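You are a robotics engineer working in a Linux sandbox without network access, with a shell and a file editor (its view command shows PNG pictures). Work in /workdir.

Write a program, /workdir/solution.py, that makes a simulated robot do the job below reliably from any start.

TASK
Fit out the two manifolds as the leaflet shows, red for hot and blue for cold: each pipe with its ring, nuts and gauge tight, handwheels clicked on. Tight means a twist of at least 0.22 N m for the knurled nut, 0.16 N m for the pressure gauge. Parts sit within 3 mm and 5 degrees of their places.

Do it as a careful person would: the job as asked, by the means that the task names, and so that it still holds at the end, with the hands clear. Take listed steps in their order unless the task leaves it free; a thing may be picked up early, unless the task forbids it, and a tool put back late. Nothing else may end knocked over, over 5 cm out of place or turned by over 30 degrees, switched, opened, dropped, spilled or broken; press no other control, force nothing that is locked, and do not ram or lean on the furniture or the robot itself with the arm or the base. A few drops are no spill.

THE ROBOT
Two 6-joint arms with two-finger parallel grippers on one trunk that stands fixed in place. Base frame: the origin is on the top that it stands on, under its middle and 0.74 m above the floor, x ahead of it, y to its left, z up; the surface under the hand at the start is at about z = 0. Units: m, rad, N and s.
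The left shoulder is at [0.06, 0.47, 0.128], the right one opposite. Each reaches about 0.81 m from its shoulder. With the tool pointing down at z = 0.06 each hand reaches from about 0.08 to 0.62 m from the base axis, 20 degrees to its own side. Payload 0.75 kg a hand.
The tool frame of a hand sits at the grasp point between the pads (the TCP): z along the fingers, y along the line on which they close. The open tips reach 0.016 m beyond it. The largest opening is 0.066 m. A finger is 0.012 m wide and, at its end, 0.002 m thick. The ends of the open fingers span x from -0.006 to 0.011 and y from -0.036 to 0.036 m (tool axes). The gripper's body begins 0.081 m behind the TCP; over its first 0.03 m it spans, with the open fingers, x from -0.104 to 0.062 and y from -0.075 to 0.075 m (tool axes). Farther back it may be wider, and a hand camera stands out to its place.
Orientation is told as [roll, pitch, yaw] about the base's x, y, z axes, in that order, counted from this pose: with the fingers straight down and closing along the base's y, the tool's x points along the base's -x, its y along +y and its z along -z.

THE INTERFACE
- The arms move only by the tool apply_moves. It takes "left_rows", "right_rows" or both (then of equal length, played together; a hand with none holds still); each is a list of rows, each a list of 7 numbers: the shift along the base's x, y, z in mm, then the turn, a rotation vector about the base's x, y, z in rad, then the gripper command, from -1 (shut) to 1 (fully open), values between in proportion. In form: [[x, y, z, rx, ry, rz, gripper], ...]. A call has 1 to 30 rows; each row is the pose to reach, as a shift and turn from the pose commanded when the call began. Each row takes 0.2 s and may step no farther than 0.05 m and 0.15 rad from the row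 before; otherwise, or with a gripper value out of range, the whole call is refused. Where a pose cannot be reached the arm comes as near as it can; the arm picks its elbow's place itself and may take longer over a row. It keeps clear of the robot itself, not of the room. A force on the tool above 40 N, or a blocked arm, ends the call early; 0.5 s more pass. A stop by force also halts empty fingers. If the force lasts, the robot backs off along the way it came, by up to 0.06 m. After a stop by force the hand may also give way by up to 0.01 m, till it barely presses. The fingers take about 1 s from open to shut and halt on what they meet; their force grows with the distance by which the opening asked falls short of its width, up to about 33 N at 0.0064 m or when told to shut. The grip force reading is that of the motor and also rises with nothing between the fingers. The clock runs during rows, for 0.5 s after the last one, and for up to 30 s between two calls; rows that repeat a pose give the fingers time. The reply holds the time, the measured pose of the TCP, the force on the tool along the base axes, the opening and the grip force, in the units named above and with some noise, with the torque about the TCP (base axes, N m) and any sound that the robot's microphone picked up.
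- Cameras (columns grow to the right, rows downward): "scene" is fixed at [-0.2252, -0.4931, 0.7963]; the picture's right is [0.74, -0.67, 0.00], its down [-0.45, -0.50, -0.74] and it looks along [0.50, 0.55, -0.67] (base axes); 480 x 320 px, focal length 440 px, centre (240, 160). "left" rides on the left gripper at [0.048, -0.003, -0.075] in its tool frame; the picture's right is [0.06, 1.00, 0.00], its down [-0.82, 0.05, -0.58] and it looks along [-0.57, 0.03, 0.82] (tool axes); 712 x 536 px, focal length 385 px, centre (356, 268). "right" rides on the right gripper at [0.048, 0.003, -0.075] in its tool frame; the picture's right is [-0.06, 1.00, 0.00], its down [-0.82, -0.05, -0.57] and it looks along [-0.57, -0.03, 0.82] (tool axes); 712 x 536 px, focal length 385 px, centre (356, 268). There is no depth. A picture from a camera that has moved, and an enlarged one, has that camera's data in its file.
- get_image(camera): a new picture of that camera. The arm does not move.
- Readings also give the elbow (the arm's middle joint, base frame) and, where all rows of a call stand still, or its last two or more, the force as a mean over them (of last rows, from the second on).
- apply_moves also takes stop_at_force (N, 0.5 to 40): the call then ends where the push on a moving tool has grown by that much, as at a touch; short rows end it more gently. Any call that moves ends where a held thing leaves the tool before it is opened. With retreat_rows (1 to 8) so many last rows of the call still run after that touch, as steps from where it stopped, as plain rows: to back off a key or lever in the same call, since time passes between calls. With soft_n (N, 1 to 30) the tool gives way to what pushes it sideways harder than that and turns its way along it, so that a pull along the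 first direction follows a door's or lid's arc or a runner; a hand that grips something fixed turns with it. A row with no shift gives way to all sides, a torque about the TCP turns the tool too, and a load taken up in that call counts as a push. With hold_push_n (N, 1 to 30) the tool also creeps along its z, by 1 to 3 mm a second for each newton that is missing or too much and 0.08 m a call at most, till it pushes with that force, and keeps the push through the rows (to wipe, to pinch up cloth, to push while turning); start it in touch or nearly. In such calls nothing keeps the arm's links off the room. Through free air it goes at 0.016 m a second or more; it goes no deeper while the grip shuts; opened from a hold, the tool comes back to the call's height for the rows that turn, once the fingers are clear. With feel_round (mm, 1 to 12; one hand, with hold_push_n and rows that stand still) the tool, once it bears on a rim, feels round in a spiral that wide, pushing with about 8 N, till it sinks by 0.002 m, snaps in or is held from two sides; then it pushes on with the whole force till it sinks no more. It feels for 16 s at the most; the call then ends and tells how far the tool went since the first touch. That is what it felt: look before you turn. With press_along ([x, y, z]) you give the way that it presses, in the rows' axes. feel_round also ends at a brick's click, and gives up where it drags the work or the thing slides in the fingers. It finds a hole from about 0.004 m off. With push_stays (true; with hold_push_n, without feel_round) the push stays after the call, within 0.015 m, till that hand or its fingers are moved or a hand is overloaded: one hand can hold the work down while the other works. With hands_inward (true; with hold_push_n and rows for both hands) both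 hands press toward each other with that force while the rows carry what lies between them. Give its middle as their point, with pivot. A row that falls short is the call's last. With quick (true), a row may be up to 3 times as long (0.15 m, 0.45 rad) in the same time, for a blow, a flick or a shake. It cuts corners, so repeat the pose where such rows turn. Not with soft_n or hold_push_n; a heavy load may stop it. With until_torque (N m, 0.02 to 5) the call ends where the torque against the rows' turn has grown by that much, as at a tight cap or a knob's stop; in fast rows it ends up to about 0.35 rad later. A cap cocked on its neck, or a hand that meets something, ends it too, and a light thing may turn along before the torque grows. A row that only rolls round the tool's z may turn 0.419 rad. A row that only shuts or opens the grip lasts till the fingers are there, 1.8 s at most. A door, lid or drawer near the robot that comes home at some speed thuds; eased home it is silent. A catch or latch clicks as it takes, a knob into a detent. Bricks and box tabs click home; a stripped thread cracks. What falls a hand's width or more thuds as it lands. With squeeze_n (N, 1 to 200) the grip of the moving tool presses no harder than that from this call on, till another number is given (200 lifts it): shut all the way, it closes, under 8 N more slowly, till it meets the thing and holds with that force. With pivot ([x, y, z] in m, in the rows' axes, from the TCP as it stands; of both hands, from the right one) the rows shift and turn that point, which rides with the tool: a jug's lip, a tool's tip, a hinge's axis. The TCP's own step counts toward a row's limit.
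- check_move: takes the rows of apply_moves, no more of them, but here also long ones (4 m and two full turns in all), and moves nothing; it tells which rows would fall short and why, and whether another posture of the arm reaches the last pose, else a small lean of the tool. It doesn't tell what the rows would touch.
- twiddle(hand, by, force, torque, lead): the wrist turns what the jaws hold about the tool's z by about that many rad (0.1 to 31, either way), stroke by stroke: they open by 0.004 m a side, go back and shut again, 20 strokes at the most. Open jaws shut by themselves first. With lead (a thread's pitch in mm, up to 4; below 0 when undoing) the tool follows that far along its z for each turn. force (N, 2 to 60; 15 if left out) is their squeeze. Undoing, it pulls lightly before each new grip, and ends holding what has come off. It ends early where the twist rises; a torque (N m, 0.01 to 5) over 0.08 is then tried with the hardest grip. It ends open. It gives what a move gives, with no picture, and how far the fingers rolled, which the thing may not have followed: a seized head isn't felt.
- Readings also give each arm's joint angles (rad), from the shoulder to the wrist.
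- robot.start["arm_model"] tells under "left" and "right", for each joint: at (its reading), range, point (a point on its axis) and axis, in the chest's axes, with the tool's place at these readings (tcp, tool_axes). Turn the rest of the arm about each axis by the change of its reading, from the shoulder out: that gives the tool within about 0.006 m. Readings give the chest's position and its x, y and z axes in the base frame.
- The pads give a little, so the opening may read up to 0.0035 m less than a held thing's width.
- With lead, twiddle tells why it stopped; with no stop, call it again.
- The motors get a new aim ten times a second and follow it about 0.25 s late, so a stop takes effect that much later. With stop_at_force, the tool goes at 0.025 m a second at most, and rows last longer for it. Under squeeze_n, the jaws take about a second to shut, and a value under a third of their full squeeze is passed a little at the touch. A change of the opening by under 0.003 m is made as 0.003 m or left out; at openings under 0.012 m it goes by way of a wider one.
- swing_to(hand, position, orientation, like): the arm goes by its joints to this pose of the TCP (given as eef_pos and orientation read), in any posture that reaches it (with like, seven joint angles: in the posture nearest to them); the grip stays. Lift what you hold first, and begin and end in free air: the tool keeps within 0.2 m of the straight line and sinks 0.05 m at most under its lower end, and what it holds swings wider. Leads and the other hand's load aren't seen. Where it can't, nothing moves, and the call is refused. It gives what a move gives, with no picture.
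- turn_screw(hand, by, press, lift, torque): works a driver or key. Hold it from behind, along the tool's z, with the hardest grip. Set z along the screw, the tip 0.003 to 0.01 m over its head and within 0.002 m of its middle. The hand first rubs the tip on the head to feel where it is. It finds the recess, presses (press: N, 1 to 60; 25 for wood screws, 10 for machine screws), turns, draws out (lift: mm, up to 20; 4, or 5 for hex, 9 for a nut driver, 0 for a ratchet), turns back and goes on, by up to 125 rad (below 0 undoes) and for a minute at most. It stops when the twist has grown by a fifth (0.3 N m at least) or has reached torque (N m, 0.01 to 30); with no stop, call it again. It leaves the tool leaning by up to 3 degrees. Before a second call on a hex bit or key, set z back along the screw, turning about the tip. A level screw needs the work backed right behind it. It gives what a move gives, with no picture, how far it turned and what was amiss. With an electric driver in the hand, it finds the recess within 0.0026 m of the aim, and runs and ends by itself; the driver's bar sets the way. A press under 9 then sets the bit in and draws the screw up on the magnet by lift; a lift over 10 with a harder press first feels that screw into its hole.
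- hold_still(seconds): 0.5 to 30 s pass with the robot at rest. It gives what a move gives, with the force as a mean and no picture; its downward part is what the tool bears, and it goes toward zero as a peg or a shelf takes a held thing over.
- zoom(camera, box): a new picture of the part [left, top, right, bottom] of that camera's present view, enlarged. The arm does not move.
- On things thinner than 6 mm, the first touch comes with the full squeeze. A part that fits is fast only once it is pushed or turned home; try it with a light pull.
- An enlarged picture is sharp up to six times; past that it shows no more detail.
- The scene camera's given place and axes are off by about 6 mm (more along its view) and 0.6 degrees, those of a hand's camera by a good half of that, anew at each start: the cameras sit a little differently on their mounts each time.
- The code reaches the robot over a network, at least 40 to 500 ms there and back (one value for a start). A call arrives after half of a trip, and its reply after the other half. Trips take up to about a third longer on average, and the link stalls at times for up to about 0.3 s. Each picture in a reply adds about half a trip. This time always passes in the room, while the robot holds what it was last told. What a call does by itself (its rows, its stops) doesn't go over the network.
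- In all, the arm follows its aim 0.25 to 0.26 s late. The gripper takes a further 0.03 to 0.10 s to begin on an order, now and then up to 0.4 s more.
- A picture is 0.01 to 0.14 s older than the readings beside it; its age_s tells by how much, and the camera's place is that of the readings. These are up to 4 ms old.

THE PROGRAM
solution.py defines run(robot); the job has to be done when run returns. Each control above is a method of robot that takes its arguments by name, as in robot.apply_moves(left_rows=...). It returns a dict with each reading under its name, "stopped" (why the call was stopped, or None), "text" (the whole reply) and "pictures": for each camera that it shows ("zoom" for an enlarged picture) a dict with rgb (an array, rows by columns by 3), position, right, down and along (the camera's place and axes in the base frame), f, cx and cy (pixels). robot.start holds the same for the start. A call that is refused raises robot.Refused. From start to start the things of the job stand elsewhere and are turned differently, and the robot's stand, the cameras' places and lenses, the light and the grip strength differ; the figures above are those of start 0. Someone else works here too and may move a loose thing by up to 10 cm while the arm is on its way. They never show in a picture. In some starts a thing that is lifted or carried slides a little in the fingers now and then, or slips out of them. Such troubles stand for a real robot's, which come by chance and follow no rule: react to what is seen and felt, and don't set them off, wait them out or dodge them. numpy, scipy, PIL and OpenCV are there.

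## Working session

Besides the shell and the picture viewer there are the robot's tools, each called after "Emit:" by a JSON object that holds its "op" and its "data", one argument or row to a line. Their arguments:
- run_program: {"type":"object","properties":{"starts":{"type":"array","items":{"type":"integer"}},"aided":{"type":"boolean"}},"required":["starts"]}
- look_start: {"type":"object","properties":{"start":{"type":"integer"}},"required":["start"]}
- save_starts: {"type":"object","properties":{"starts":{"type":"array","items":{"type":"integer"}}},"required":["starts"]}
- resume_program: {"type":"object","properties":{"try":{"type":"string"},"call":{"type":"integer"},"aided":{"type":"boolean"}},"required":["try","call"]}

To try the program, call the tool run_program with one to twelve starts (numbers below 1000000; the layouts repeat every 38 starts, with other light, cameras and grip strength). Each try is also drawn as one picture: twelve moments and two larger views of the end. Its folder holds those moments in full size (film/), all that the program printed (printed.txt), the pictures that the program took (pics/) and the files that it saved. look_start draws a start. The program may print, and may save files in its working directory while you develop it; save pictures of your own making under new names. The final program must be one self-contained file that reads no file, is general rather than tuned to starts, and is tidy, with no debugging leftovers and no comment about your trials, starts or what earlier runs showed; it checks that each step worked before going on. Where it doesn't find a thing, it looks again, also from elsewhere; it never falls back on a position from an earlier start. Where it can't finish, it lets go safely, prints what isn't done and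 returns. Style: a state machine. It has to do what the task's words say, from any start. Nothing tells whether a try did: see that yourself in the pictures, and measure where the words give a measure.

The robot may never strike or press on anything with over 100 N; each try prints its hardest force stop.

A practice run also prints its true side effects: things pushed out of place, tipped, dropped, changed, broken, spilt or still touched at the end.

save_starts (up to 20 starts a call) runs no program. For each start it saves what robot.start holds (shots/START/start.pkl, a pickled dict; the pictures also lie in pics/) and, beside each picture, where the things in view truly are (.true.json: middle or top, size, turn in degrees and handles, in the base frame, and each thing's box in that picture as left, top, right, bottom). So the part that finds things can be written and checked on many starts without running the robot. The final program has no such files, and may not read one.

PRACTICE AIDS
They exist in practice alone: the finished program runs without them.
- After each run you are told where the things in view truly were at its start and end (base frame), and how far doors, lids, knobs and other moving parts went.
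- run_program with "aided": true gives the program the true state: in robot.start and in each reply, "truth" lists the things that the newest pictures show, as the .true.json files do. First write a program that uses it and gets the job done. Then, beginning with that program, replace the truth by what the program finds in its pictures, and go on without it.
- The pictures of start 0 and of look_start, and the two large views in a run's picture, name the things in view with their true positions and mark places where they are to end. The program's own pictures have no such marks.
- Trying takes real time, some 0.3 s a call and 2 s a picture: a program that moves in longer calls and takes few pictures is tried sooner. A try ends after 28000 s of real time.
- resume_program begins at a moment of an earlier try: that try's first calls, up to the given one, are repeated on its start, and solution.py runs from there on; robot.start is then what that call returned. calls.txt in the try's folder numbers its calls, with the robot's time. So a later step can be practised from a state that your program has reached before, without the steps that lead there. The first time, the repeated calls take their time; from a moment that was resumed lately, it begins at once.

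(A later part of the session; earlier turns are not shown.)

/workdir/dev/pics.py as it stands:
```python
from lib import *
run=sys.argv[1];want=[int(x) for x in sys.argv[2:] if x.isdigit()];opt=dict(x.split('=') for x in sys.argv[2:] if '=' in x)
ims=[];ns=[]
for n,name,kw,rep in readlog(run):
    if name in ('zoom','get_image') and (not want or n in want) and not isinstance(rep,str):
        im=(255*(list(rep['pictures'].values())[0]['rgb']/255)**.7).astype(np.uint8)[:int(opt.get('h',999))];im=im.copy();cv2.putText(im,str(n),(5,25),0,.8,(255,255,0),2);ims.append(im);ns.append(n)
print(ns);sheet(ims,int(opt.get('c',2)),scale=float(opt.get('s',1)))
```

Emit:
{"op": "run_program", "data": {
  "starts": [1,2,5,9,11,14,23,25,27,33,34,36],
  "aided": true
}}

```text
start 1: the program ran to its end; ended at 63 s after 30 calls; force stops 0; side effects: none; picture: runs/021_start1/film.png
truly, at the start (base frame, m): pipe stub middle [0.265, 0.315, 0.044], turned -90.0 degrees; copper ring middle [0.529, 0.41, 0.005], turned -7.0 degrees; pipe stub middle [0.385, 0.315, 0.044], turned -90.0 degrees; copper ring middle [0.128, 0.16, 0.005], turned 109.0 degrees; pipe stub middle [0.445, 0.315, 0.044], turned -90.0 degrees; copper ring middle [0.445, 0.019, 0.005], turned 33.0 degrees; pipe stub middle [0.325, 0.315, 0.044], turned -90.0 degrees; copper ring middle [0.189, 0.328, 0.005], turned 54.0 degrees; knurled nut middle [0.126, 0.087, 0.013], turned 71.0 degrees; knurled nut middle [0.19, 0.125, 0.013], turned -175.0 degrees; knurled nut middle [0.2, -0.233, 0.013], turned 98.0 degrees; knurled nut middle [0.376, -0.155, 0.013], turned -47.0 degrees; valve handwheel middle [0.468, -0.099, 0.01], turned -125.0 degrees; valve handwheel middle [0.184,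 -0.168, 0.01], turned -104.0 degrees; pressure gauge middle [0.504, -0.028, 0.019], turned 6.0 degrees; subpanel cover middle [0.403, -0.46, 0.016], turned -180.0 degrees
truly, at the end (base frame, m): pipe stub middle [0.265, 0.315, 0.044], turned -90.0 degrees; pipe stub middle [0.385, 0.315, 0.044], turned -90.0 degrees; copper ring middle [0.128, 0.16, 0.005], turned 109.0 degrees; pipe stub middle [0.445, 0.315, 0.044], turned -90.0 degrees; copper ring middle [0.445, 0.019, 0.005], turned 33.0 degrees; pipe stub middle [0.325, 0.315, 0.044], turned -90.0 degrees; copper ring middle [0.189, 0.328, 0.005], turned 54.0 degrees; knurled nut middle [0.126, 0.087, 0.013], turned 71.0 degrees; knurled nut middle [0.19, 0.125, 0.013], turned -175.0 degrees; knurled nut middle [0.2, -0.233, 0.013], turned 98.0 degrees; knurled nut middle [0.376, -0.155, 0.013], turned -47.0 degrees; valve handwheel middle [0.468, -0.099, 0.01], turned -125.0 degrees; valve handwheel middle [0.184, -0.168, 0.01], turned -104.0 degrees; pressure gauge middle [0.504, -0.028, 0.019], turned 6.0 degrees; cable entry middle [0.225, -0.41, 0.017], turned -90.0 degrees; subpanel cover middle [0.403, -0.46, 0.016], turned -180.0 degrees
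first True [ 0.31  0.09 -0.01]
left 5 [-1.05  0.08  1.33  0.    2.03 -0.  ] 299 True [ 0.06  0.06  0.05  0.01  0.02 -0.05] None
left 7 [-1.05  0.16  1.19  0.    1.79  0.  ] 208 True [ 0.31  0.1  -0.09 -0.01  0.07  0.01] None
left 9 [-1.31 -0.19  1.64  0.    1.99 -0.  ] 155 True [ 0.14 -0.02  0.2   0.05  0.07 -0.01] None
left 11 [-1.05  0.48  0.7   0.    1.96  0.  ] 124 True [ 0.06 -0.04  0.   -0.02  0.02 -0.01] None
left 13 [-0.26  0.48  0.7   0.    1.96  1.5 ] 111 True [-0.03  0.04  0.1  -0.05  0.11 -0.  ] None
left 15 [ 0.   -0.38  1.78  0.    1.74  1.5 ] 96 True [-0.01  0.04  0.2  -0.05  0.1   0.03] None
left 17 [-0.52  0.2   1.17 -0.    1.47  1.5 ] 72 True [-0.25 -0.1   0.26  0.03  0.01 -0.02] None
right 21 [ 0.79 -0.19  1.64 -0.    1.99 -0.  ] 105 False [0. 0. 0. 0. 0. 0.] None
right 23 [ 1.31 -0.19  1.64 -0.    1.99  0.  ] 68 True [-0.02  0.02 -0.02  0.01  0.   -0.  ] None
right 25 [ 0.52  0.2   1.17  0.    1.47 -2.6 ] 52 False [-0.02  0.02 -0.02  0.01  0.   -0.  ] None
right 27 [ 0.26  0.2   1.17 -0.    1.47 -2.6 ] 40 False [-0.02  0.02 -0.02  0.01  0.   -0.  ] None
right 29 [ 1.31 -0.12  1.53  0.    1.73  0.  ] 31 True [-0.03  0.07 -0.03 -0.    0.01 -0.03] None
[saved 30 ]

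start 2: the program ran to its end; ended at 79 s after 32 calls; force stops 0; side effects: none; picture: runs/021_start2/film.png
truly, at the start (base frame, m): pipe stub middle [0.265, 0.415, 0.044], turned -90.0 degrees; copper ring middle [0.247, 0.501, 0.005], turned -136.0 degrees; pipe stub middle [0.385, 0.415, 0.044], turned -90.0 degrees; copper ring middle [0.477, 0.29, 0.005], turned 71.0 degrees; pipe stub middle [0.445, 0.415, 0.044], turned -90.0 degrees; pipe stub middle [0.325, 0.415, 0.044], turned -90.0 degrees; copper ring middle [0.507, 0.374, 0.005], turned 42.0 degrees; knurled nut middle [0.409, -0.103, 0.013], turned -6.0 degrees; knurled nut middle [0.293, -0.212, 0.013], turned 169.0 degrees; knurled nut middle [0.157, 0.139, 0.013], turned 88.0 degrees; knurled nut middle [0.346, -0.058, 0.013], turned -94.0 degrees; valve handwheel middle [0.113, -0.008, 0.01], turned -122.0 degrees; valve handwheel middle [0.437, 0.158, 0.01], turned -161.0 degrees; pressure gauge middle [0.494, -0.135, 0.019], turned -63.0 degrees; neutral bar middle [0.225, -0.415, 0.012], turned 0.0 degrees; cable entry middle [0.225, -0.31, 0.017], turned -90.0 degrees
truly, at the end (base frame, m): pipe stub middle [0.265, 0.415, 0.044], turned -90.0 degrees; pipe stub middle [0.385, 0.415, 0.044], turned -90.0 degrees; pipe stub middle [0.445, 0.415, 0.044], turned -90.0 degrees; copper ring middle [0.191, 0.244, 0.005], turned 40.0 degrees; pipe stub middle [0.325, 0.415, 0.044], turned -90.0 degrees; knurled nut middle [0.409, -0.103, 0.013], turned -6.0 degrees; knurled nut middle [0.293, -0.212, 0.013], turned 169.0 degrees; knurled nut middle [0.157, 0.139, 0.013], turned 88.0 degrees; knurled nut middle [0.346, -0.058, 0.013], turned -94.0 degrees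; valve handwheel middle [0.113, -0.008, 0.01], turned -122.0 degrees; valve handwheel middle [0.437, 0.158, 0.01], turned -161.0 degrees; pressure gauge middle [0.494, -0.135, 0.019], turned -63.0 degrees; subpanel cover middle [0.403, -0.36, 0.016], turned -180.0 degrees; cable entry middle [0.225, -0.24, 0.017], turned -90.0 degrees; breaker schedule card middle [0.622, -0.305, 0.059], turned -90.0 degrees; leaflet middle [0.654, -0.63, 0.133], turned -90.0 degrees
first True [ 0.32  0.19 -0.03]
left 5 [-1.05 -0.19  1.64  0.    1.99 -0.  ] 281 True [ 0.05  0.08 -0.05  0.02  0.   -0.04] None
left 7 [-0.52  0.2   1.17 -0.    1.47  2.6 ] 202 True [ 0.16  0.07 -0.1   0.02 -0.01 -0.02] None
left 9 [-0.26  0.2   1.17  0.    1.47  2.6 ] 159 True [ 0.24  0.2  -0.11  0.   -0.01 -0.04] None
left 11 [-1.05  0.2   1.17 -0.    1.47  2.6 ] 136 True [-0.36 -0.32  0.26  0.07 -0.03  0.  ] None
left 14 [ 0.26 -0.38  1.78  0.    1.74  1.5 ] 117 True [-0.03  0.07 -0.35 -0.02 -0.15 -0.01] None
left 16 [ 0.   -0.38  1.78  0.    1.74  1.5 ] 84 True [-0.06  0.04 -0.11 -0.04 -0.04  0.01] None
left 18 [-1.05  0.48  0.7   0.    1.96  1.5 ] 71 True [-0.02 -0.01  0.03 -0.02  0.02 -0.  ] None
right 23 [ 0.52  0.2   1.17  0.    1.47 -2.6 ] 78 False [0. 0. 0. 0. 0. 0.] None
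right 25 [ 0.52  0.48  0.7   0.    1.96 -1.5 ] 52 True [-0.03 -0.   -0.    0.    0.01 -0.  ] None
right 27 [ 1.31 -0.12  1.53  0.    1.73  0.  ] 47 True [-0.02  0.06  0.02 -0.   -0.01 -0.02] None
right 29 [ 0.79  0.2   1.17  0.    1.47 -1.5 ] 35 True [ 0.03 -0.02  0.09 -0.01  0.04 -0.03] None
right 31 [ 0.79  0.2   1.17  0.    1.47 -1.5 ] 29 True [ 0.03 -0.04  0.11 -0.01  0.05  0.  ] None
[saved 32 ]

start 5: the program ran to its end; ended at 64 s after 31 calls; force stops 0; side effects: none; picture: runs/021_start5/film.png
truly, at the start (base frame, m): pipe stub middle [0.265, 0.465, 0.044], turned -90.0 degrees; copper ring middle [0.612, 0.457, 0.005], turned 78.0 degrees; pipe stub middle [0.385, 0.465, 0.044], turned -90.0 degrees; copper ring middle [0.477, 0.343, 0.005], turned -64.0 degrees; pipe stub middle [0.445, 0.465, 0.044], turned -90.0 degrees; copper ring middle [0.309, 0.591, 0.005], turned 80.0 degrees; pipe stub middle [0.325, 0.465, 0.044], turned -90.0 degrees; copper ring middle [0.348, 0.637, 0.005], turned -135.0 degrees; knurled nut middle [0.288, 0.033, 0.013], turned -104.0 degrees; knurled nut middle [0.095, -0.035, 0.013], turned -66.0 degrees; knurled nut middle [0.577, -0.082, 0.013], turned 0.0 degrees; knurled nut middle [0.142, 0.17, 0.013], turned 178.0 degrees; valve handwheel middle [0.065, 0.102, 0.01], turned -104.0 degrees; valve handwheel middle [0.287, -0.08, 0.01], turned -30.0 degrees; pressure gauge middle [0.433, -0.127, 0.019], turned 7.0 degrees; subpanel cover middle [0.403, -0.31, 0.016], turned -180.0 degrees
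truly, at the end (base frame, m): pipe stub middle [0.265, 0.465, 0.044], turned -90.0 degrees; copper ring middle [0.612, 0.457, 0.005], turned 78.0 degrees; pipe stub middle [0.385, 0.465, 0.044], turned -90.0 degrees; copper ring middle [0.477, 0.343, 0.005], turned -64.0 degrees; pipe stub middle [0.445, 0.465, 0.044], turned -90.0 degrees; pipe stub middle [0.325, 0.465, 0.044], turned -90.0 degrees; copper ring middle [0.348, 0.637, 0.005], turned -135.0 degrees; knurled nut middle [0.288, 0.033, 0.013], turned -104.0 degrees; knurled nut middle [0.095, -0.035, 0.013], turned -66.0 degrees; knurled nut middle [0.577, -0.082, 0.013], turned 0.0 degrees; knurled nut middle [0.142, 0.17, 0.013], turned 178.0 degrees; valve handwheel middle [0.065, 0.102, 0.01], turned -104.0 degrees; valve handwheel middle [0.287, -0.08, 0.01], turned -30.0 degrees; pressure gauge middle [0.433, -0.127, 0.019], turned 7.0 degrees; subpanel cover middle [0.403, -0.31, 0.016], turned -180.0 degrees; cable entry middle [0.225, -0.26, 0.017], turned -90.0 degrees
first True [0.31 0.24 0.02]
left 5 [-0.52 -0.19  1.64 -0.    1.99 -0.  ] 291 True [-0.02 -0.01  0.02  0.02  0.01 -0.02] None
left 7 [-0.79  0.08  1.33  0.    2.03 -0.  ] 209 True [ 0.   -0.05 -0.01  0.02  0.02  0.  ] None
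left 9 [-1.31  0.08  1.33  0.    2.03 -0.  ] 150 True [ 0.1  -0.11 -0.09  0.04  0.03  0.01] None
left 11 [ 0.   -0.19  1.64  0.    1.99  0.  ] 133 True [-0.02  0.11  0.23 -0.06 -0.01 -0.  ] None
left 14 [-0.26  0.2   1.17  0.    1.47  2.6 ] 103 True [-0.12 -0.1   0.07  0.12  0.03  0.01] None
left 16 [-0.79  0.2   1.17 -0.    1.47  2.6 ] 88 True [-0.17 -0.14 -0.    0.05  0.   -0.01] None
left 18 [ 0.26 -0.05  1.49  0.    1.4   2.6 ] 76 True [-0.    0.07  0.22  0.06  0.06  0.01] None
right 22 [ 1.05 -0.12  1.53  0.    1.73  0.  ] 79 True [ 0.    0.01  0.01  0.   -0.   -0.  ] None
right 24 [ 0.52  0.49  0.7   0.    1.96 -1.5 ] 56 True [-0.03  0.06 -0.02 -0.03 -0.02  0.01] None
right 26 [ 0.79  0.49  0.7   0.    1.96 -1.5 ] 49 True [ 0.    0.06 -0.08  0.01 -0.01  0.01] None
right 28 [ 1.31 -0.12  1.53  0.    1.73 -0.  ] 36 True [ 0.07  0.09 -0.07 -0.03 -0.01 -0.02] None
right 30 [0.79 0.49 0.7  0.   1.96 0.  ] 29 False [ 0.07  0.09 -0.07 -0.03 -0.01 -0.02] None
[saved 31 ]

start 9: the program ran to its end; ended at 60 s after 30 calls; force stops 0; side effects: none; picture: runs/021_start9/film.png
truly, at the start (base frame, m): pipe stub middle [0.265, 0.365, 0.044], turned -90.0 degrees; copper ring middle [0.448, 0.433, 0.005], turned -172.0 degrees; pipe stub middle [0.385, 0.365, 0.044], turned -90.0 degrees; copper ring middle [0.471, 0.147, 0.005], turned -111.0 degrees; pipe stub middle [0.445, 0.365, 0.044], turned -90.0 degrees; pipe stub middle [0.325, 0.365, 0.044], turned -90.0 degrees; copper ring middle [0.369, 0.528, 0.005], turned -120.0 degrees; knurled nut middle [0.287, -0.075, 0.013], turned 25.0 degrees; knurled nut middle [0.57, -0.186, 0.013], turned -43.0 degrees; knurled nut middle [0.156, 0.147, 0.013], turned 105.0 degrees; knurled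 nut middle [0.148, -0.111, 0.013], turned 16.0 degrees; valve handwheel middle [0.392, -0.082, 0.01], turned 68.0 degrees; valve handwheel middle [0.154, 0.083, 0.01], turned 156.0 degrees; pressure gauge middle [0.377, -0.223, 0.019], turned -8.0 degrees; leaflet middle [0.626, 0.112, 0.133], turned -86.0 degrees; cable entry middle [0.225, -0.29, 0.017], turned -90.0 degrees
truly, at the end (base frame, m): pipe stub middle [0.265, 0.365, 0.044], turned -90.0 degrees; copper ring middle [0.448, 0.433, 0.005], turned -172.0 degrees; pipe stub middle [0.385, 0.365, 0.044], turned -90.0 degrees; copper ring middle [0.471, 0.147, 0.005], turned -111.0 degrees; pipe stub middle [0.445, 0.365, 0.044], turned -90.0 degrees; copper ring middle [0.501, 0.509, 0.005], turned 62.0 degrees; pipe stub middle [0.325, 0.365, 0.044], turned -90.0 degrees; copper ring middle [0.369, 0.528, 0.005], turned -120.0 degrees; knurled nut middle [0.287, -0.075, 0.013], turned 25.0 degrees; knurled nut middle [0.57, -0.186, 0.013], turned -43.0 degrees; knurled nut middle [0.156, 0.147, 0.013], turned 105.0 degrees; knurled nut middle [0.148, -0.111, 0.013], turned 16.0 degrees; valve handwheel middle [0.392, -0.082, 0.01], turned 68.0 degrees; valve handwheel middle [0.154, 0.083, 0.01], turned 156.0 degrees; pressure gauge middle [0.377, -0.223, 0.019], turned -8.0 degrees; subpanel cover middle [0.403, -0.41, 0.016], turned -180.0 degrees
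first True [0.32 0.15 0.02]
left 5 [-1.05  0.08  1.33  0.    2.03  0.  ] 297 True [ 0.05 -0.01  0.01  0.01  0.03 -0.04] None
left 7 [-0.79  0.08  1.33  0.    2.03 -0.  ] 203 True [-0.01 -0.03 -0.08 -0.   -0.03 -0.02] None
left 9 [-1.31 -0.19  1.64  0.    1.99  0.  ] 155 True [ 0.17 -0.08  0.11  0.06  0.07 -0.01] None
left 11 [ 0.   -0.12  1.53  0.    1.73  1.5 ] 124 True [ 0.08 -0.01 -0.08  0.03  0.02  0.04] None
left 13 [-0.26  0.48  0.7   0.    1.96  1.5 ] 106 True [-0.37 -0.15  0.12  0.04 -0.   -0.02] None
left 15 [-1.05  0.48  0.7   0.    1.96  0.  ] 93 True [ 0.14  0.01 -0.03  0.01  0.03  0.03] None
left 17 [ 0.26 -0.38  1.78  0.    1.74  1.5 ] 72 True [ 0.04 -0.    0.01 -0.03  0.02  0.01] None
right 21 [ 1.05 -0.12  1.53  0.    1.73  0.  ] 93 True [-0.03  0.03 -0.01  0.01  0.   -0.  ] None
right 23 [ 1.31 -0.19  1.64 -0.    1.99 -0.  ] 68 True [-0.01 -0.04  0.03 -0.    0.02  0.03] None
right 25 [ 0.52  0.49  0.69  0.    1.96 -1.5 ] 55 True [-0.   -0.05 -0.05 -0.01  0.01 -0.  ] None
right 27 [ 0.52  0.2   1.17  0.    1.47 -2.6 ] 41 False [-0.   -0.05 -0.05 -0.01  0.01 -0.  ] None
right 29 [ 0.79  0.2   1.17  0.    1.47 -1.5 ] 32 True [-0.01 -0.1   0.11 -0.01  0.04  0.02] None
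[saved 30 ]

start 11: the program ran to its end; ended at 75 s after 32 calls; force stops 0; side effects: none; picture: runs/021_start11/film.png
truly, at the start (base frame, m): pipe stub middle [0.265, 0.415, 0.044], turned -90.0 degrees; copper ring middle [0.136, 0.366, 0.005], turned 9.0 degrees; pipe stub middle [0.385, 0.415, 0.044], turned -90.0 degrees; copper ring middle [0.441, 0.513, 0.005], turned -140.0 degrees; pipe stub middle [0.445, 0.415, 0.044], turned -90.0 degrees; copper ring middle [0.149, 0.307, 0.005], turned 40.0 degrees; pipe stub middle [0.325, 0.415, 0.044], turned -90.0 degrees; copper ring middle [0.509, 0.469, 0.005], turned -28.0 degrees; knurled nut middle [0.479, 0.233, 0.013], turned -101.0 degrees; knurled nut middle [0.228, -0.089, 0.013], turned 24.0 degrees; knurled nut middle [0.402, -0.071, 0.013], turned 86.0 degrees; knurled nut middle [0.39, -0.194, 0.013], turned -142.0 degrees; valve handwheel middle [0.131, 0.137, 0.01], turned -162.0 degrees; valve handwheel middle [0.468, 0.138, 0.01], turned 156.0 degrees; pressure gauge middle [0.469, 0.003, 0.019], turned 87.0 degrees; subpanel cover middle [0.403, -0.36, 0.016], turned -180.0 degrees
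truly, at the end (base frame, m): pipe stub middle [0.265, 0.415, 0.044], turned -90.0 degrees; copper ring middle [0.136, 0.366, 0.005], turned 9.0 degrees; pipe stub middle [0.385, 0.415, 0.044], turned -90.0 degrees; copper ring middle [0.441, 0.513, 0.005], turned -140.0 degrees; pipe stub middle [0.445, 0.415, 0.044], turned -90.0 degrees; copper ring middle [0.149, 0.307, 0.005], turned 40.0 degrees; pipe stub middle [0.325, 0.415, 0.044], turned -90.0 degrees; copper ring middle [0.509, 0.469, 0.005], turned -28.0 degrees; knurled nut middle [0.479, 0.233, 0.013], turned -101.0 degrees; knurled nut middle [0.228, -0.089, 0.013], turned 24.0 degrees; knurled nut middle [0.402, -0.071, 0.013], turned 86.0 degrees; knurled nut middle [0.39, -0.194, 0.013], turned -142.0 degrees; valve handwheel middle [0.131, 0.137, 0.01], turned -162.0 degrees; valve handwheel middle [0.468, 0.138, 0.01], turned 156.0 degrees; pressure gauge middle [0.469, 0.003, 0.019], turned 87.0 degrees; subpanel cover middle [0.403, -0.36, 0.016], turned -180.0 degrees
first True [ 0.31  0.19 -0.01]
left 5 [-1.05 -0.05  1.49 -0.    1.41 -2.6 ] 288 True [-0.04  0.07 -0.05  0.01 -0.01  0.03] None
left 7 [-1.05  0.2   1.17 -0.    1.47 -2.6 ] 200 True [-0.04  0.14 -0.04  0.   -0.03 -0.04] None
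left 9 [-0.52  0.2   1.17 -0.    1.47 -2.6 ] 160 True [ 0.06  0.02  0.39  0.1  -0.03 -0.  ] None
left 12 [-1.31 -0.19  1.64  0.    1.99  0.  ] 129 True [ 0.06  0.07 -0.02  0.07  0.02 -0.01] None
left 14 [-0.26 -0.19  1.64 -0.    1.99 -0.  ] 99 True [-0.23 -0.05  0.51 -0.05 -0.01 -0.01] None
left 16 [-1.05  0.49  0.7   0.    1.96 -0.  ] 88 True [ 0.24 -0.39  0.02  0.18  0.04  0.01] None
left 18 [-0.26  0.2   1.17  0.    1.47  2.6 ] 68 True [ 0.02 -0.06  0.36  0.17  0.07 -0.01] None
right 23 [ 0.52  0.2   1.17  0.    1.47 -2.6 ] 85 False [0. 0. 0. 0. 0. 0.] None
right 25 [ 0.79  0.16  1.19  0.    1.79 -1.5 ] 58 True [ 0.02  0.   -0.01 -0.   -0.01  0.  ] None
right 27 [ 0.52  0.49  0.7   0.    1.96 -1.5 ] 45 True [ 0.02 -0.03  0.04 -0.01  0.01  0.02] None
right 29 [ 1.31 -0.12  1.53  0.    1.73  0.  ] 37 True [-0.02 -0.   -0.06 -0.02 -0.05  0.01] None
right 31 [ 1.31 -0.12  1.53  0.    1.73  0.  ] 28 True [ 0.01  0.01  0.01 -0.01 -0.01  0.01] None
[saved 32 ]

start 14: the program ran to its end; ended at 77 s after 31 calls; force stops 0; side effects: none; picture: runs/021_start14/film.png
truly, at the start (base frame, m): pipe stub middle [0.265, 0.365, 0.044], turned -90.0 degrees; copper ring middle [0.193, 0.116, 0.005], turned -29.0 degrees; pipe stub middle [0.385, 0.365, 0.044], turned -90.0 degrees; copper ring middle [0.125, 0.294, 0.005], turned 104.0 degrees; pipe stub middle [0.445, 0.365, 0.044], turned -90.0 degrees; copper ring middle [0.453, 0.254, 0.005], turned -32.0 degrees; pipe stub middle [0.325, 0.365, 0.044], turned -90.0 degrees; copper ring middle [0.41, 0.485, 0.005], turned -162.0 degrees; knurled nut middle [0.247, -0.207, 0.013], turned -94.0 degrees; knurled nut middle [0.39, -0.175, 0.013], turned -152.0 degrees; knurled nut middle [0.418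, -0.056, 0.013], turned 172.0 degrees; knurled nut middle [0.179, -0.086, 0.013], turned -169.0 degrees; valve handwheel middle [0.488, 0.023, 0.01], turned -61.0 degrees; valve handwheel middle [0.589, -0.144, 0.01], turned 17.0 degrees; pressure gauge middle [0.423, 0.153, 0.019], turned -152.0 degrees; subpanel cover middle [0.403, -0.41, 0.016], turned -180.0 degrees
truly, at the end (base frame, m): pipe stub middle [0.265, 0.365, 0.044], turned -90.0 degrees; copper ring middle [0.193, 0.116, 0.005], turned -29.0 degrees; pipe stub middle [0.385, 0.365, 0.044], turned -90.0 degrees; copper ring middle [0.125, 0.294, 0.005], turned 104.0 degrees; pipe stub middle [0.445, 0.365, 0.044], turned -90.0 degrees; copper ring middle [0.453, 0.254, 0.005], turned -32.0 degrees; pipe stub middle [0.325, 0.365, 0.044], turned -90.0 degrees; copper ring middle [0.41, 0.485, 0.005], turned -162.0 degrees; knurled nut middle [0.247, -0.207, 0.013], turned -94.0 degrees; knurled nut middle [0.39, -0.175, 0.013], turned -152.0 degrees; knurled nut middle [0.418, -0.056, 0.013], turned 172.0 degrees; knurled nut middle [0.179, -0.086, 0.013], turned -169.0 degrees; valve handwheel middle [0.488, 0.023, 0.01], turned -61.0 degrees; valve handwheel middle [0.589, -0.144, 0.01], turned 17.0 degrees; pressure gauge middle [0.423, 0.153, 0.019], turned -152.0 degrees; subpanel cover middle [0.403, -0.41, 0.016], turned -180.0 degrees
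first True [ 0.31  0.14 -0.  ]
left 5 [-0.79  0.08  1.33  0.    2.03  0.  ] 290 True [-0.01 -0.07  0.04  0.    0.01 -0.  ] None
left 7 [-1.05  0.08  1.33  0.    2.03  0.  ] 201 True [ 0.15 -0.09  0.04  0.03  0.01 -0.01] None
left 9 [-1.05  0.48  0.7   0.    1.96 -0.  ] 153 True [ 0.1  -0.11 -0.05  0.04  0.03 -0.01] None
left 11 [-0.26  0.2   1.17  0.    1.47  2.6 ] 132 True [-0.06 -0.06  0.16  0.14  0.03  0.03] None
left 13 [ 0.26 -0.58  1.95  0.    1.47  2.6 ] 108 True [ 0.09 -0.1   0.2   0.05  0.08  0.03] None
left 15 [-1.05  0.2   1.17 -0.    1.47  2.6 ] 80 True [-0.17 -0.37 -0.34  0.1  -0.07  0.02] None
left 18 [ 0.26 -0.38  1.78  0.    1.74  1.5 ] 70 True [-0.13 -0.05 -0.03  0.07 -0.02  0.  ] None
right 22 [ 0.79 -0.19  1.64 -0.    1.99  0.  ] 97 False [0. 0. 0. 0. 0. 0.] None
right 24 [ 0.79 -0.12  1.53  0.    1.73  0.  ] 67 False [0. 0. 0. 0. 0. 0.] None
right 26 [ 0.52  0.2   1.17  0.    1.47 -2.6 ] 50 False [0. 0. 0. 0. 0. 0.] None
right 28 [ 1.31 -0.12  1.53  0.    1.73 -0.  ] 36 True [-0.01  0.02  0.    0.01 -0.   -0.  ] None
right 30 [0.79 0.48 0.7  0.   1.96 0.  ] 34 True [-0.04 -0.02 -0.   -0.02 -0.01  0.03] None
[saved 31 ]

start 23: the program ran to its end; ended at 62 s after 30 calls; force stops 0; side effects: none; picture: runs/021_start23/film.png
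truly, at the start (base frame, m): pipe stub middle [0.265, 0.465, 0.044], turned -90.0 degrees; copper ring middle [0.191, 0.58, 0.005], turned -59.0 degrees; pipe stub middle [0.385, 0.465, 0.044], turned -90.0 degrees; copper ring middle [0.491, 0.344, 0.005], turned -150.0 degrees; pipe stub middle [0.445, 0.465, 0.044], turned -90.0 degrees; copper ring middle [0.348, 0.577, 0.005], turned 156.0 degrees; pipe stub middle [0.325, 0.465, 0.044], turned -90.0 degrees; copper ring middle [0.185, 0.533, 0.005], turned 80.0 degrees; knurled nut middle [0.43, -0.112, 0.013], turned 92.0 degrees; knurled nut middle [0.32, -0.062, 0.013], turned -153.0 degrees; knurled nut middle [0.183, 0.218, 0.013], turned -40.0 degrees; knurled nut middle [0.161, 0.054, 0.013], turned -134.0 degrees; valve handwheel middle [0.474, 0.104, 0.01], turned 96.0 degrees; valve handwheel middle [0.597, -0.043, 0.01], turned 167.0 degrees; pressure gauge middle [0.447, 0.017, 0.021], turned -9.0 degrees; subpanel cover middle [0.403, -0.31, 0.016], turned -180.0 degrees
truly, at the end (base frame, m): pipe stub middle [0.265, 0.465, 0.044], turned -90.0 degrees; copper ring middle [0.191, 0.58, 0.005], turned -59.0 degrees; pipe stub middle [0.385, 0.465, 0.044], turned -90.0 degrees; copper ring middle [0.491, 0.344, 0.005], turned -150.0 degrees; pipe stub middle [0.445, 0.465, 0.044], turned -90.0 degrees; copper ring middle [0.348, 0.577, 0.005], turned 156.0 degrees; pipe stub middle [0.325, 0.465, 0.044], turned -90.0 degrees; copper ring middle [0.185, 0.533, 0.005], turned 80.0 degrees; knurled nut middle [0.43, -0.112, 0.013], turned 92.0 degrees; knurled nut middle [0.32, -0.062, 0.013], turned -153.0 degrees; knurled nut middle [0.183, 0.218, 0.013], turned -40.0 degrees; knurled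 nut middle [0.161, 0.054, 0.013], turned -134.0 degrees; valve handwheel middle [0.474, 0.104, 0.01], turned 96.0 degrees; valve handwheel middle [0.597, -0.043, 0.01], turned 167.0 degrees; pressure gauge middle [0.447, 0.017, 0.021], turned -9.0 degrees; subpanel cover middle [0.403, -0.31, 0.016], turned -180.0 degrees
first True [0.32 0.24 0.01]
left 5 [-1.05 -0.05  1.49 -0.    1.4  -2.6 ] 282 True [-0.05  0.07  0.04  0.02  0.   -0.01] None
left 7 [-0.26 -0.05  1.49 -0.    1.4  -2.6 ] 216 True [ 0.25 -0.07  0.09  0.05  0.01 -0.06] None
left 9 [-1.05 -0.32  1.76 -0.    1.4  -2.6 ] 166 True [-0.21 -0.15 -0.09  0.06 -0.06  0.01] None
left 11 [-1.05  0.2   1.17 -0.    1.47 -2.6 ] 126 True [-0.15 -0.07  0.03  0.07 -0.02  0.01] None
left 13 [-0.26  0.2   1.17  0.    1.47 -2.6 ] 103 True [ 0.15 -0.07  0.05  0.03  0.02 -0.02] None
left 15 [-1.05 -0.38  1.78  0.    1.74 -2.6 ] 82 True [ 0.1  -0.02 -0.22  0.01  0.    0.04] None
left 17 [-1.05  0.48  0.7   0.    1.96  0.  ] 73 True [ 0.26 -0.38  0.11  0.1   0.06 -0.02] None
right 21 [ 1.05 -0.12  1.53  0.    1.73 -0.  ] 77 True [ 0.   -0.01 -0.   -0.    0.    0.  ] None
right 23 [ 0.52  0.2   1.17  0.    1.47 -1.5 ] 54 True [ 0.01 -0.08  0.07  0.    0.01  0.03] None
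right 25 [ 0.79  0.2   1.17  0.    1.47 -1.5 ] 46 True [ 0.05 -0.02 -0.02  0.01  0.02  0.02] None
right 27 [ 1.31 -0.12  1.53  0.    1.73  0.  ] 38 True [ 0.07  0.08  0.04  0.01  0.03 -0.01] None
right 29 [ 0.79 -0.05  1.49  0.    1.4  -1.5 ] 29 True [ 0.12 -0.01  0.14 -0.    0.04 -0.01] None
[saved 30 ]

start 25: the program ran to its end; ended at 75 s after 30 calls; force stops 0; side effects: none; picture: runs/021_start25/film.png
truly, at the start (base frame, m): pipe stub middle [0.265, 0.465, 0.044], turned -90.0 degrees; copper ring middle [0.384, 0.614, 0.005], turned -175.0 degrees; pipe stub middle [0.385, 0.465, 0.044], turned -90.0 degrees; copper ring middle [0.475, 0.256, 0.005], turned -178.0 degrees; pipe stub middle [0.445, 0.465, 0.044], turned -90.0 degrees; copper ring middle [0.483, 0.391, 0.005], turned 26.0 degrees; pipe stub middle [0.325, 0.465, 0.044], turned -90.0 degrees; copper ring middle [0.191, 0.419, 0.005], turned -45.0 degrees; knurled nut middle [0.251, 0.001, 0.013], turned -162.0 degrees; knurled nut middle [0.365, -0.067, 0.013], turned -174.0 degrees; knurled nut middle [0.141, 0.242, 0.013], turned 81.0 degrees; knurled nut middle [0.392, -0.138, 0.013], turned 36.0 degrees; valve handwheel middle [0.342, 0.021, 0.01], turned 161.0 degrees; valve handwheel middle [0.584, 0.024, 0.01], turned -89.0 degrees; pressure gauge middle [0.198, 0.078, 0.019], turned -91.0 degrees; subpanel cover middle [0.403, -0.31, 0.016], turned -180.0 degrees
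truly, at the end (base frame, m): pipe stub middle [0.265, 0.465, 0.044], turned -90.0 degrees; copper ring middle [0.384, 0.614, 0.005], turned -175.0 degrees; pipe stub middle [0.385, 0.465, 0.044], turned -90.0 degrees; copper ring middle [0.475, 0.256, 0.005], turned -178.0 degrees; pipe stub middle [0.445, 0.465, 0.044], turned -90.0 degrees; copper ring middle [0.483, 0.391, 0.005], turned 26.0 degrees; pipe stub middle [0.325, 0.465, 0.044], turned -90.0 degrees; copper ring middle [0.191, 0.419, 0.005], turned -45.0 degrees; knurled nut middle [0.251, 0.001, 0.013], turned -162.0 degrees; knurled nut middle [0.365, -0.067, 0.013], turned -174.0 degrees; knurled nut middle [0.141, 0.242, 0.013], turned 81.0 degrees; knurled nut middle [0.392, -0.138, 0.013], turned 36.0 degrees; valve handwheel middle [0.342, 0.021, 0.01], turned 161.0 degrees; valve handwheel middle [0.584, 0.024, 0.01], turned -89.0 degrees; pressure gauge middle [0.198, 0.078, 0.019], turned -91.0 degrees; subpanel cover middle [0.403, -0.31, 0.016], turned -180.0 degrees
first True [0.32 0.25 0.05]
left 5 [-1.05 -0.32  1.76 -0.    1.4  -2.6 ] 290 True [-0.    0.01  0.01  0.01 -0.    0.02] None
left 7 [-1.05  0.2   1.17 -0.    1.47 -2.6 ] 212 True [-0.16  0.24 -0.01  0.03 -0.04  0.  ] None
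left 9 [-0.26  0.2   1.17  0.    1.47 -2.6 ] 175 False [-0.16  0.24 -0.01  0.03 -0.04  0.  ] None
left 11 [-0.52 -0.58  1.95  0.    1.47 -2.6 ] 128 True [ 0.2  -0.    0.16  0.03  0.02 -0.02] None
left 13 [-1.31 -0.32  1.76 -0.    1.4  -2.6 ] 95 True [-0.03  0.01 -0.17 -0.01 -0.03 -0.02] None
left 15 [-1.05  0.48  0.7   0.    1.96  0.  ] 77 True [ 0.04 -0.31  0.09  0.09  0.01 -0.01] None
left 17 [0.   0.48 0.7  0.   1.96 2.6 ] 76 True [ 0.06 -0.06 -0.07  0.04 -0.    0.01] None
right 21 [ 1.05 -0.12  1.53  0.    1.73 -0.  ] 77 True [-0.01 -0.01 -0.01 -0.    0.    0.01] None
right 23 [ 0.79  0.48  0.7   0.    1.96 -1.5 ] 53 True [ 0.04 -0.1  -0.01  0.01  0.02  0.01] None
right 25 [ 0.52  0.48  0.7   0.    1.96 -1.5 ] 45 True [-0.   -0.08 -0.06  0.   -0.05  0.04] None
right 27 [ 1.31 -0.12  1.53  0.    1.73  0.  ] 34 True [ 0.09  0.11  0.13  0.02  0.06 -0.05] None
right 29 [ 0.79  0.2   1.17  0.    1.47 -1.5 ] 29 True [ 0.07 -0.06  0.07  0.    0.04  0.01] None
[saved 30 ]

start 27: the program ran to its end; ended at 74 s after 31 calls; force stops 0; side effects: none; picture: runs/021_start27/film.png
truly, at the start (base frame, m): pipe stub middle [0.265, 0.465, 0.044], turned -90.0 degrees; copper ring middle [0.138, 0.319, 0.005], turned -165.0 degrees; pipe stub middle [0.385, 0.465, 0.044], turned -90.0 degrees; copper ring middle [0.321, 0.42, 0.005], turned -176.0 degrees; pipe stub middle [0.445, 0.465, 0.044], turned -90.0 degrees; pipe stub middle [0.325, 0.465, 0.044], turned -90.0 degrees; copper ring middle [0.461, 0.364, 0.005], turned -76.0 degrees; knurled nut middle [0.3, -0.006, 0.013], turned 123.0 degrees; knurled nut middle [0.499, 0.158, 0.013], turned -28.0 degrees; knurled nut middle [0.481, 0.091, 0.013], turned 3.0 degrees; knurled nut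 middle [0.577, -0.072, 0.013], turned 49.0 degrees; valve handwheel middle [0.387, -0.047, 0.01], turned -64.0 degrees; valve handwheel middle [0.437, -0.135, 0.01], turned -40.0 degrees; pressure gauge middle [0.221, 0.104, 0.031], turned 97.0 degrees; subpanel cover middle [0.403, -0.31, 0.016], turned -180.0 degrees; cable entry middle [0.225, -0.26, 0.017], turned -90.0 degrees
truly, at the end (base frame, m): pipe stub middle [0.265, 0.465, 0.044], turned -90.0 degrees; copper ring middle [0.138, 0.319, 0.005], turned -165.0 degrees; pipe stub middle [0.385, 0.465, 0.044], turned -90.0 degrees; pipe stub middle [0.445, 0.465, 0.044], turned -90.0 degrees; pipe stub middle [0.325, 0.465, 0.044], turned -90.0 degrees; knurled nut middle [0.3, -0.006, 0.013], turned 123.0 degrees; knurled nut middle [0.499, 0.158, 0.013], turned -28.0 degrees; knurled nut middle [0.481, 0.091, 0.013], turned 3.0 degrees; knurled nut middle [0.577, -0.072, 0.013], turned 49.0 degrees; valve handwheel middle [0.387, -0.047, 0.01], turned -64.0 degrees; valve handwheel middle [0.437, -0.135, 0.01], turned -40.0 degrees; pressure gauge middle [0.221, 0.104, 0.031], turned 97.0 degrees; neutral bar middle [0.225, -0.365, 0.012], turned 0.0 degrees; subpanel cover middle [0.403, -0.31, 0.016], turned -180.0 degrees; cable entry middle [0.225, -0.26, 0.017], turned -90.0 degrees; cable entry middle [0.225, -0.19, 0.017], turned -90.0 degrees
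first True [0.31 0.24 0.02]
left 5 [-0.52 -0.19  1.64 -0.    1.99 -0.  ] 287 True [ 0.01 -0.01  0.04 -0.01  0.01 -0.01] None
left 7 [-1.05 -0.19  1.64  0.    1.99  0.  ] 206 True [-0.05  0.02 -0.03  0.04  0.01  0.01] None
left 9 [-0.26  0.2   1.17 -0.    1.47  2.6 ] 153 True [-0.01  0.12  0.    0.11  0.02 -0.03] None
left 11 [-0.79  0.2   1.17 -0.    1.47  2.6 ] 129 True [-0.31 -0.12 -0.11  0.04 -0.03 -0.02] None
left 13 [ 0.26 -0.32  1.76  0.    1.4   2.6 ] 114 True [ 0.12 -0.04  0.23  0.07  0.1   0.  ] None
left 15 [ 0.26 -0.58  1.95  0.    1.47  2.6 ] 81 True [ 0.03 -0.08  0.13  0.07  0.07  0.  ] None
left 17 [-1.05  0.2   1.17 -0.    1.47  2.6 ] 74 True [-0.28 -0.03 -0.07  0.01 -0.05 -0.02] None
right 22 [ 1.05 -0.12  1.53  0.    1.73 -0.  ] 76 True [ 0.    0.01  0.01  0.   -0.   -0.  ] None
right 24 [0.79 0.48 0.7  0.   1.96 0.  ] 60 False [ 0.    0.01  0.01  0.   -0.   -0.  ] None
right 26 [ 1.31 -0.12  1.53  0.    1.73 -0.  ] 44 True [-0.03 -0.05 -0.1  -0.   -0.02 -0.01] None
right 28 [ 0.52  0.2   1.17  0.    1.47 -1.5 ] 37 True [-0.03  0.05  0.04 -0.03  0.   -0.02] None
right 30 [ 0.79  0.2   1.17  0.    1.47 -1.5 ] 30 True [ 0.11 -0.15 -0.12  0.03 -0.02  0.04] None
[saved 31 ]

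start 33: the program ran to its end; ended at 82 s after 32 calls; force stops 0; side effects: none; picture: runs/021_start33/film.png
truly, at the start (base frame, m): pipe stub middle [0.265, 0.365, 0.044], turned -90.0 degrees; copper ring middle [0.487, 0.255, 0.005], turned 0.0 degrees; pipe stub middle [0.385, 0.365, 0.044], turned -90.0 degrees; copper ring middle [0.16, 0.319, 0.005], turned -73.0 degrees; pipe stub middle [0.445, 0.365, 0.044], turned -90.0 degrees; copper ring middle [0.28, 0.425, 0.005], turned 137.0 degrees; pipe stub middle [0.325, 0.365, 0.044], turned -90.0 degrees; copper ring middle [0.548, 0.449, 0.005], turned -70.0 degrees; knurled nut middle [0.068, 0.055, 0.013], turned 15.0 degrees; knurled nut middle [0.378, -0.167, 0.013], turned -175.0 degrees; knurled nut middle [0.175, -0.089, 0.013], turned -13.0 degrees; knurled nut middle [0.487, 0.028, 0.013], turned 135.0 degrees; valve handwheel middle [0.481, 0.193, 0.01], turned 52.0 degrees; valve handwheel middle [0.359, -0.096, 0.01], turned -178.0 degrees; pressure gauge middle [0.496, -0.176, 0.019], turned -153.0 degrees; subpanel cover middle [0.403, -0.41, 0.016], turned -180.0 degrees
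truly, at the end (base frame, m): pipe stub middle [0.265, 0.365, 0.044], turned -90.0 degrees; copper ring middle [0.487, 0.255, 0.005], turned 0.0 degrees; pipe stub middle [0.385, 0.365, 0.044], turned -90.0 degrees; copper ring middle [0.16, 0.319, 0.005], turned -73.0 degrees; pipe stub middle [0.445, 0.365, 0.044], turned -90.0 degrees; pipe stub middle [0.325, 0.365, 0.044], turned -90.0 degrees; knurled nut middle [0.068, 0.055, 0.013], turned 15.0 degrees; knurled nut middle [0.378, -0.167, 0.013], turned -175.0 degrees; knurled nut middle [0.175, -0.089, 0.013], turned -13.0 degrees; knurled nut middle [0.487, 0.028, 0.013], turned 135.0 degrees; valve handwheel middle [0.481, 0.193, 0.01], turned 52.0 degrees; valve handwheel middle [0.359, -0.096, 0.01], turned -178.0 degrees; pressure gauge middle [0.496, -0.176, 0.019], turned -153.0 degrees; subpanel cover middle [0.403, -0.41, 0.016], turned -180.0 degrees; cable entry middle [0.225, -0.36, 0.017], turned -90.0 degrees; cable entry middle [0.225, -0.29, 0.017], turned -90.0 degrees
first True [0.33 0.14 0.03]
left 5 [-1.05 -0.05  1.49 -0.    1.4  -2.6 ] 290 True [-0.09  0.08  0.18  0.02  0.01  0.02] None
left 7 [-1.05  0.2   1.17 -0.    1.47 -2.6 ] 201 True [ 0.05  0.12 -0.01  0.01  0.02  0.02] None
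left 9 [-0.52  0.2   1.17 -0.    1.47 -2.6 ] 151 True [ 0.52 -0.26 -0.04  0.07  0.06 -0.08] None
left 11 [-1.31 -0.32  1.76 -0.    1.4  -2.6 ] 123 True [-0.13  0.11 -0.14 -0.02 -0.07 -0.03] None
left 13 [-1.05  0.48  0.7   0.    1.96  0.  ] 92 True [ 0.14 -0.14  0.12  0.04  0.06  0.04] None
left 15 [-0.26  0.2   1.17  0.    1.47  2.6 ] 83 True [ 0.13  0.15 -0.08 -0.    0.02 -0.04] None
left 17 [-1.05  0.2   1.17 -0.    1.47  2.6 ] 79 True [-0.23 -0.5   0.2   0.15 -0.    0.01] None
right 23 [ 0.52  0.2   1.17  0.    1.47 -2.6 ] 96 False [0. 0. 0. 0. 0. 0.] None
right 25 [ 0.52  0.2   1.17  0.    1.47 -2.6 ] 62 False [0. 0. 0. 0. 0. 0.] None
right 27 [ 1.31 -0.12  1.53  0.    1.73  0.  ] 46 True [ 0.02 -0.01  0.02 -0.01 -0.01  0.  ] None
right 29 [ 0.52  0.49  0.7   0.    1.96 -1.5 ] 38 True [ 0.06 -0.07  0.01  0.01 -0.03  0.06] None
right 31 [ 0.26  0.49  0.7   0.    1.96 -1.5 ] 31 True [ 0.06 -0.08  0.01 -0.01 -0.03  0.05] None
[saved 32 ]

start 34: the program ran to its end; ended at 79 s after 32 calls; force stops 0; side effects: none; picture: runs/021_start34/film.png
truly, at the start (base frame, m): pipe stub middle [0.265, 0.415, 0.044], turned -90.0 degrees; copper ring middle [0.558, 0.441, 0.005], turned -105.0 degrees; pipe stub middle [0.385, 0.415, 0.044], turned -90.0 degrees; copper ring middle [0.459, 0.257, 0.005], turned 151.0 degrees; pipe stub middle [0.445, 0.415, 0.044], turned -90.0 degrees; copper ring middle [0.184, 0.469, 0.005], turned 8.0 degrees; pipe stub middle [0.325, 0.415, 0.044], turned -90.0 degrees; copper ring middle [0.508, 0.557, 0.005], turned 82.0 degrees; knurled nut middle [0.464, 0.145, 0.013], turned 78.0 degrees; knurled nut middle [0.161, -0.127, 0.013], turned -43.0 degrees; knurled nut middle [0.124, 0.101, 0.013],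 turned -93.0 degrees; knurled nut middle [0.502, -0.187, 0.013], turned -17.0 degrees; valve handwheel middle [0.376, -0.042, 0.01], turned -115.0 degrees; valve handwheel middle [0.297, -0.158, 0.01], turned -149.0 degrees; pressure gauge middle [0.519, 0.244, 0.019], turned 180.0 degrees; subpanel cover middle [0.403, -0.36, 0.016], turned -180.0 degrees
truly, at the end (base frame, m): pipe stub middle [0.265, 0.415, 0.044], turned -90.0 degrees; copper ring middle [0.558, 0.441, 0.005], turned -105.0 degrees; pipe stub middle [0.385, 0.415, 0.044], turned -90.0 degrees; copper ring middle [0.459, 0.257, 0.005], turned 151.0 degrees; pipe stub middle [0.445, 0.415, 0.044], turned -90.0 degrees; copper ring middle [0.184, 0.469, 0.005], turned 8.0 degrees; pipe stub middle [0.325, 0.415, 0.044], turned -90.0 degrees; knurled nut middle [0.464, 0.145, 0.013], turned 78.0 degrees; knurled nut middle [0.161, -0.127, 0.013], turned -43.0 degrees; knurled nut middle [0.124, 0.101, 0.013], turned -93.0 degrees; knurled nut middle [0.502, -0.187, 0.013], turned -17.0 degrees; valve handwheel middle [0.376, -0.042, 0.01], turned -115.0 degrees; valve handwheel middle [0.297, -0.158, 0.01], turned -149.0 degrees; pressure gauge middle [0.519, 0.244, 0.019], turned 180.0 degrees; subpanel cover middle [0.403, -0.36, 0.016], turned -180.0 degrees; cable entry middle [0.225, -0.24, 0.017], turned -90.0 degrees
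first True [0.32 0.19 0.02]
left 5 [-1.05 -0.05  1.49 -0.    1.4  -2.6 ] 287 True [-0.04  0.01  0.12  0.01  0.02  0.02] None
left 7 [-1.05  0.2   1.17 -0.    1.47 -2.6 ] 197 True [ 0.04  0.12 -0.01 -0.01  0.01 -0.01] None
left 9 [-0.26  0.2   1.17  0.    1.47 -2.6 ] 162 False [ 0.04  0.12 -0.01 -0.01  0.01 -0.01] None
left 11 [-1.31 -0.32  1.76 -0.    1.4  -2.6 ] 133 True [-0.13  0.02 -0.05 -0.02 -0.04 -0.03] None
left 13 [-0.52 -0.58  1.95  0.    1.47 -2.6 ] 91 True [ 0.18 -0.17  0.2   0.08  0.03 -0.  ] None
left 16 [-1.05  0.48  0.7   0.    1.96 -0.  ] 85 True [0.27 0.11 0.13 0.03 0.03 0.03] None
left 18 [-0.52  0.2   1.17 -0.    1.47  2.6 ] 74 True [ 0.27 -0.02 -0.15  0.07  0.02 -0.02] None
right 23 [ 1.05 -0.12  1.53  0.    1.73 -0.  ] 90 True [ 0.01 -0.02  0.01 -0.   -0.   -0.  ] None
right 25 [ 0.52  0.16  1.19  0.    1.79 -1.5 ] 61 True [ 0.03  0.03 -0.09 -0.05 -0.06 -0.01] None
right 27 [ 1.31 -0.12  1.53  0.    1.73 -0.  ] 45 True [ 0.08  0.01  0.03  0.03  0.03 -0.  ] None
right 29 [ 0.79  0.48  0.7   0.    1.96 -0.  ] 36 True [-0.07 -0.05 -0.05  0.01 -0.01  0.02] None
right 31 [ 1.05 -0.38  1.78  0.    1.74 -0.  ] 30 True [-0.02  0.09  0.03 -0.01 -0.03 -0.03] None
[saved 32 ]

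start 36: the program ran to its end; ended at 71 s after 30 calls; force stops 0; side effects: none; picture: runs/021_start36/film.png
truly, at the start (base frame, m): pipe stub middle [0.265, 0.315, 0.044], turned -90.0 degrees; pipe stub middle [0.385, 0.315, 0.044], turned -90.0 degrees; copper ring middle [0.458, 0.03, 0.005], turned -65.0 degrees; pipe stub middle [0.445, 0.315, 0.044], turned -90.0 degrees; copper ring middle [0.176, 0.166, 0.005], turned 98.0 degrees; pipe stub middle [0.325, 0.315, 0.044], turned -90.0 degrees; copper ring middle [0.507, 0.14, 0.005], turned -146.0 degrees; knurled nut middle [0.051, -0.093, 0.013], turned 80.0 degrees; knurled nut middle [0.476, -0.025, 0.013], turned -156.0 degrees; knurled nut middle [0.314, -0.163, 0.013], turned -8.0 degrees; knurled nut middle [0.192, -0.244, 0.013], turned -72.0 degrees; valve handwheel middle [0.384, -0.23, 0.01], turned 20.0 degrees; valve handwheel middle [0.397, -0.145, 0.01], turned 54.0 degrees; pressure gauge middle [0.292, -0.136, 0.031], turned -153.0 degrees; leaflet middle [0.654, 0.08, 0.133], turned -90.0 degrees; cable entry middle [0.225, -0.34, 0.017], turned -90.0 degrees
truly, at the end (base frame, m): pipe stub middle [0.265, 0.315, 0.044], turned -90.0 degrees; pipe stub middle [0.385, 0.315, 0.044], turned -90.0 degrees; copper ring middle [0.458, 0.03, 0.005], turned -65.0 degrees; pipe stub middle [0.445, 0.315, 0.044], turned -90.0 degrees; copper ring middle [0.176, 0.166, 0.005], turned 98.0 degrees; pipe stub middle [0.325, 0.315, 0.044], turned -90.0 degrees; copper ring middle [0.507, 0.14, 0.005], turned -146.0 degrees; knurled nut middle [0.051, -0.093, 0.013], turned 80.0 degrees; knurled nut middle [0.476, -0.025, 0.013], turned -156.0 degrees; knurled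 nut middle [0.314, -0.163, 0.013], turned -8.0 degrees; knurled nut middle [0.192, -0.244, 0.013], turned -72.0 degrees; valve handwheel middle [0.384, -0.23, 0.01], turned 20.0 degrees; valve handwheel middle [0.397, -0.145, 0.01], turned 54.0 degrees; pressure gauge middle [0.292, -0.136, 0.031], turned -153.0 degrees; cable entry middle [0.225, -0.41, 0.017], turned -90.0 degrees; subpanel cover middle [0.403, -0.46, 0.016], turned -180.0 degrees
first True [ 0.31  0.08 -0.07]
left 5 [-1.05  0.2   1.17 -0.    1.47 -2.6 ] 281 True [-0.11  0.1  -0.06  0.   -0.03 -0.  ] None
left 7 [-1.31 -0.19  1.64  0.    1.99  0.  ] 187 True [ 0.01  0.05  0.02  0.02  0.01 -0.01] None
left 9 [-1.05  0.48  0.7   0.    1.96  0.  ] 149 True [-0.22 -0.29  0.07  0.08 -0.03 -0.03] None
left 11 [-0.26  0.2   1.17 -0.    1.47  2.6 ] 124 True [-0.05 -0.05 -0.02  0.06 -0.03  0.02] None
left 13 [-0.52  0.2   1.17 -0.    1.47  2.6 ] 101 True [-0.04  0.    0.    0.02 -0.03  0.01] None
left 15 [ 0.   -0.38  1.78  0.    1.74  1.5 ] 82 True [ 0.15 -0.07  0.17  0.06  0.04  0.03] None
left 17 [-1.05  0.2   1.17 -0.    1.47  1.5 ] 74 True [-0.31  0.11 -0.1  -0.   -0.06  0.  ] None
right 21 [ 0.79 -0.19  1.64 -0.    1.99 -0.  ] 112 True [ 0.   -0.    0.01 -0.   -0.   -0.  ] None
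right 23 [ 0.52  0.2   1.17  0.    1.47 -2.6 ] 70 True [-0.01 -0.02  0.05  0.01  0.01 -0.02] None
right 25 [ 0.26  0.2   1.17  0.    1.47 -2.6 ] 53 True [-0.15  0.51  0.08 -0.13 -0.03 -0.18] None
right 27 [ 0.79  0.2   1.17  0.    1.47 -1.5 ] 39 True [ 0.2   0.09 -0.03 -0.04  0.    0.  ] None
right 29 [ 1.31 -0.19  1.64 -0.    1.99  0.  ] 37 True [-0.03  0.04 -0.17 -0.02 -0.04 -0.02] None
[saved 30 ]
```

```bash
cd /workdir
cd dev; python pics.py 021_start11 c=4 s=.55
```

```text
[3, 5, 7, 9, 12, 14, 16, 18, 20, 23, 25, 27, 29, 31]
```

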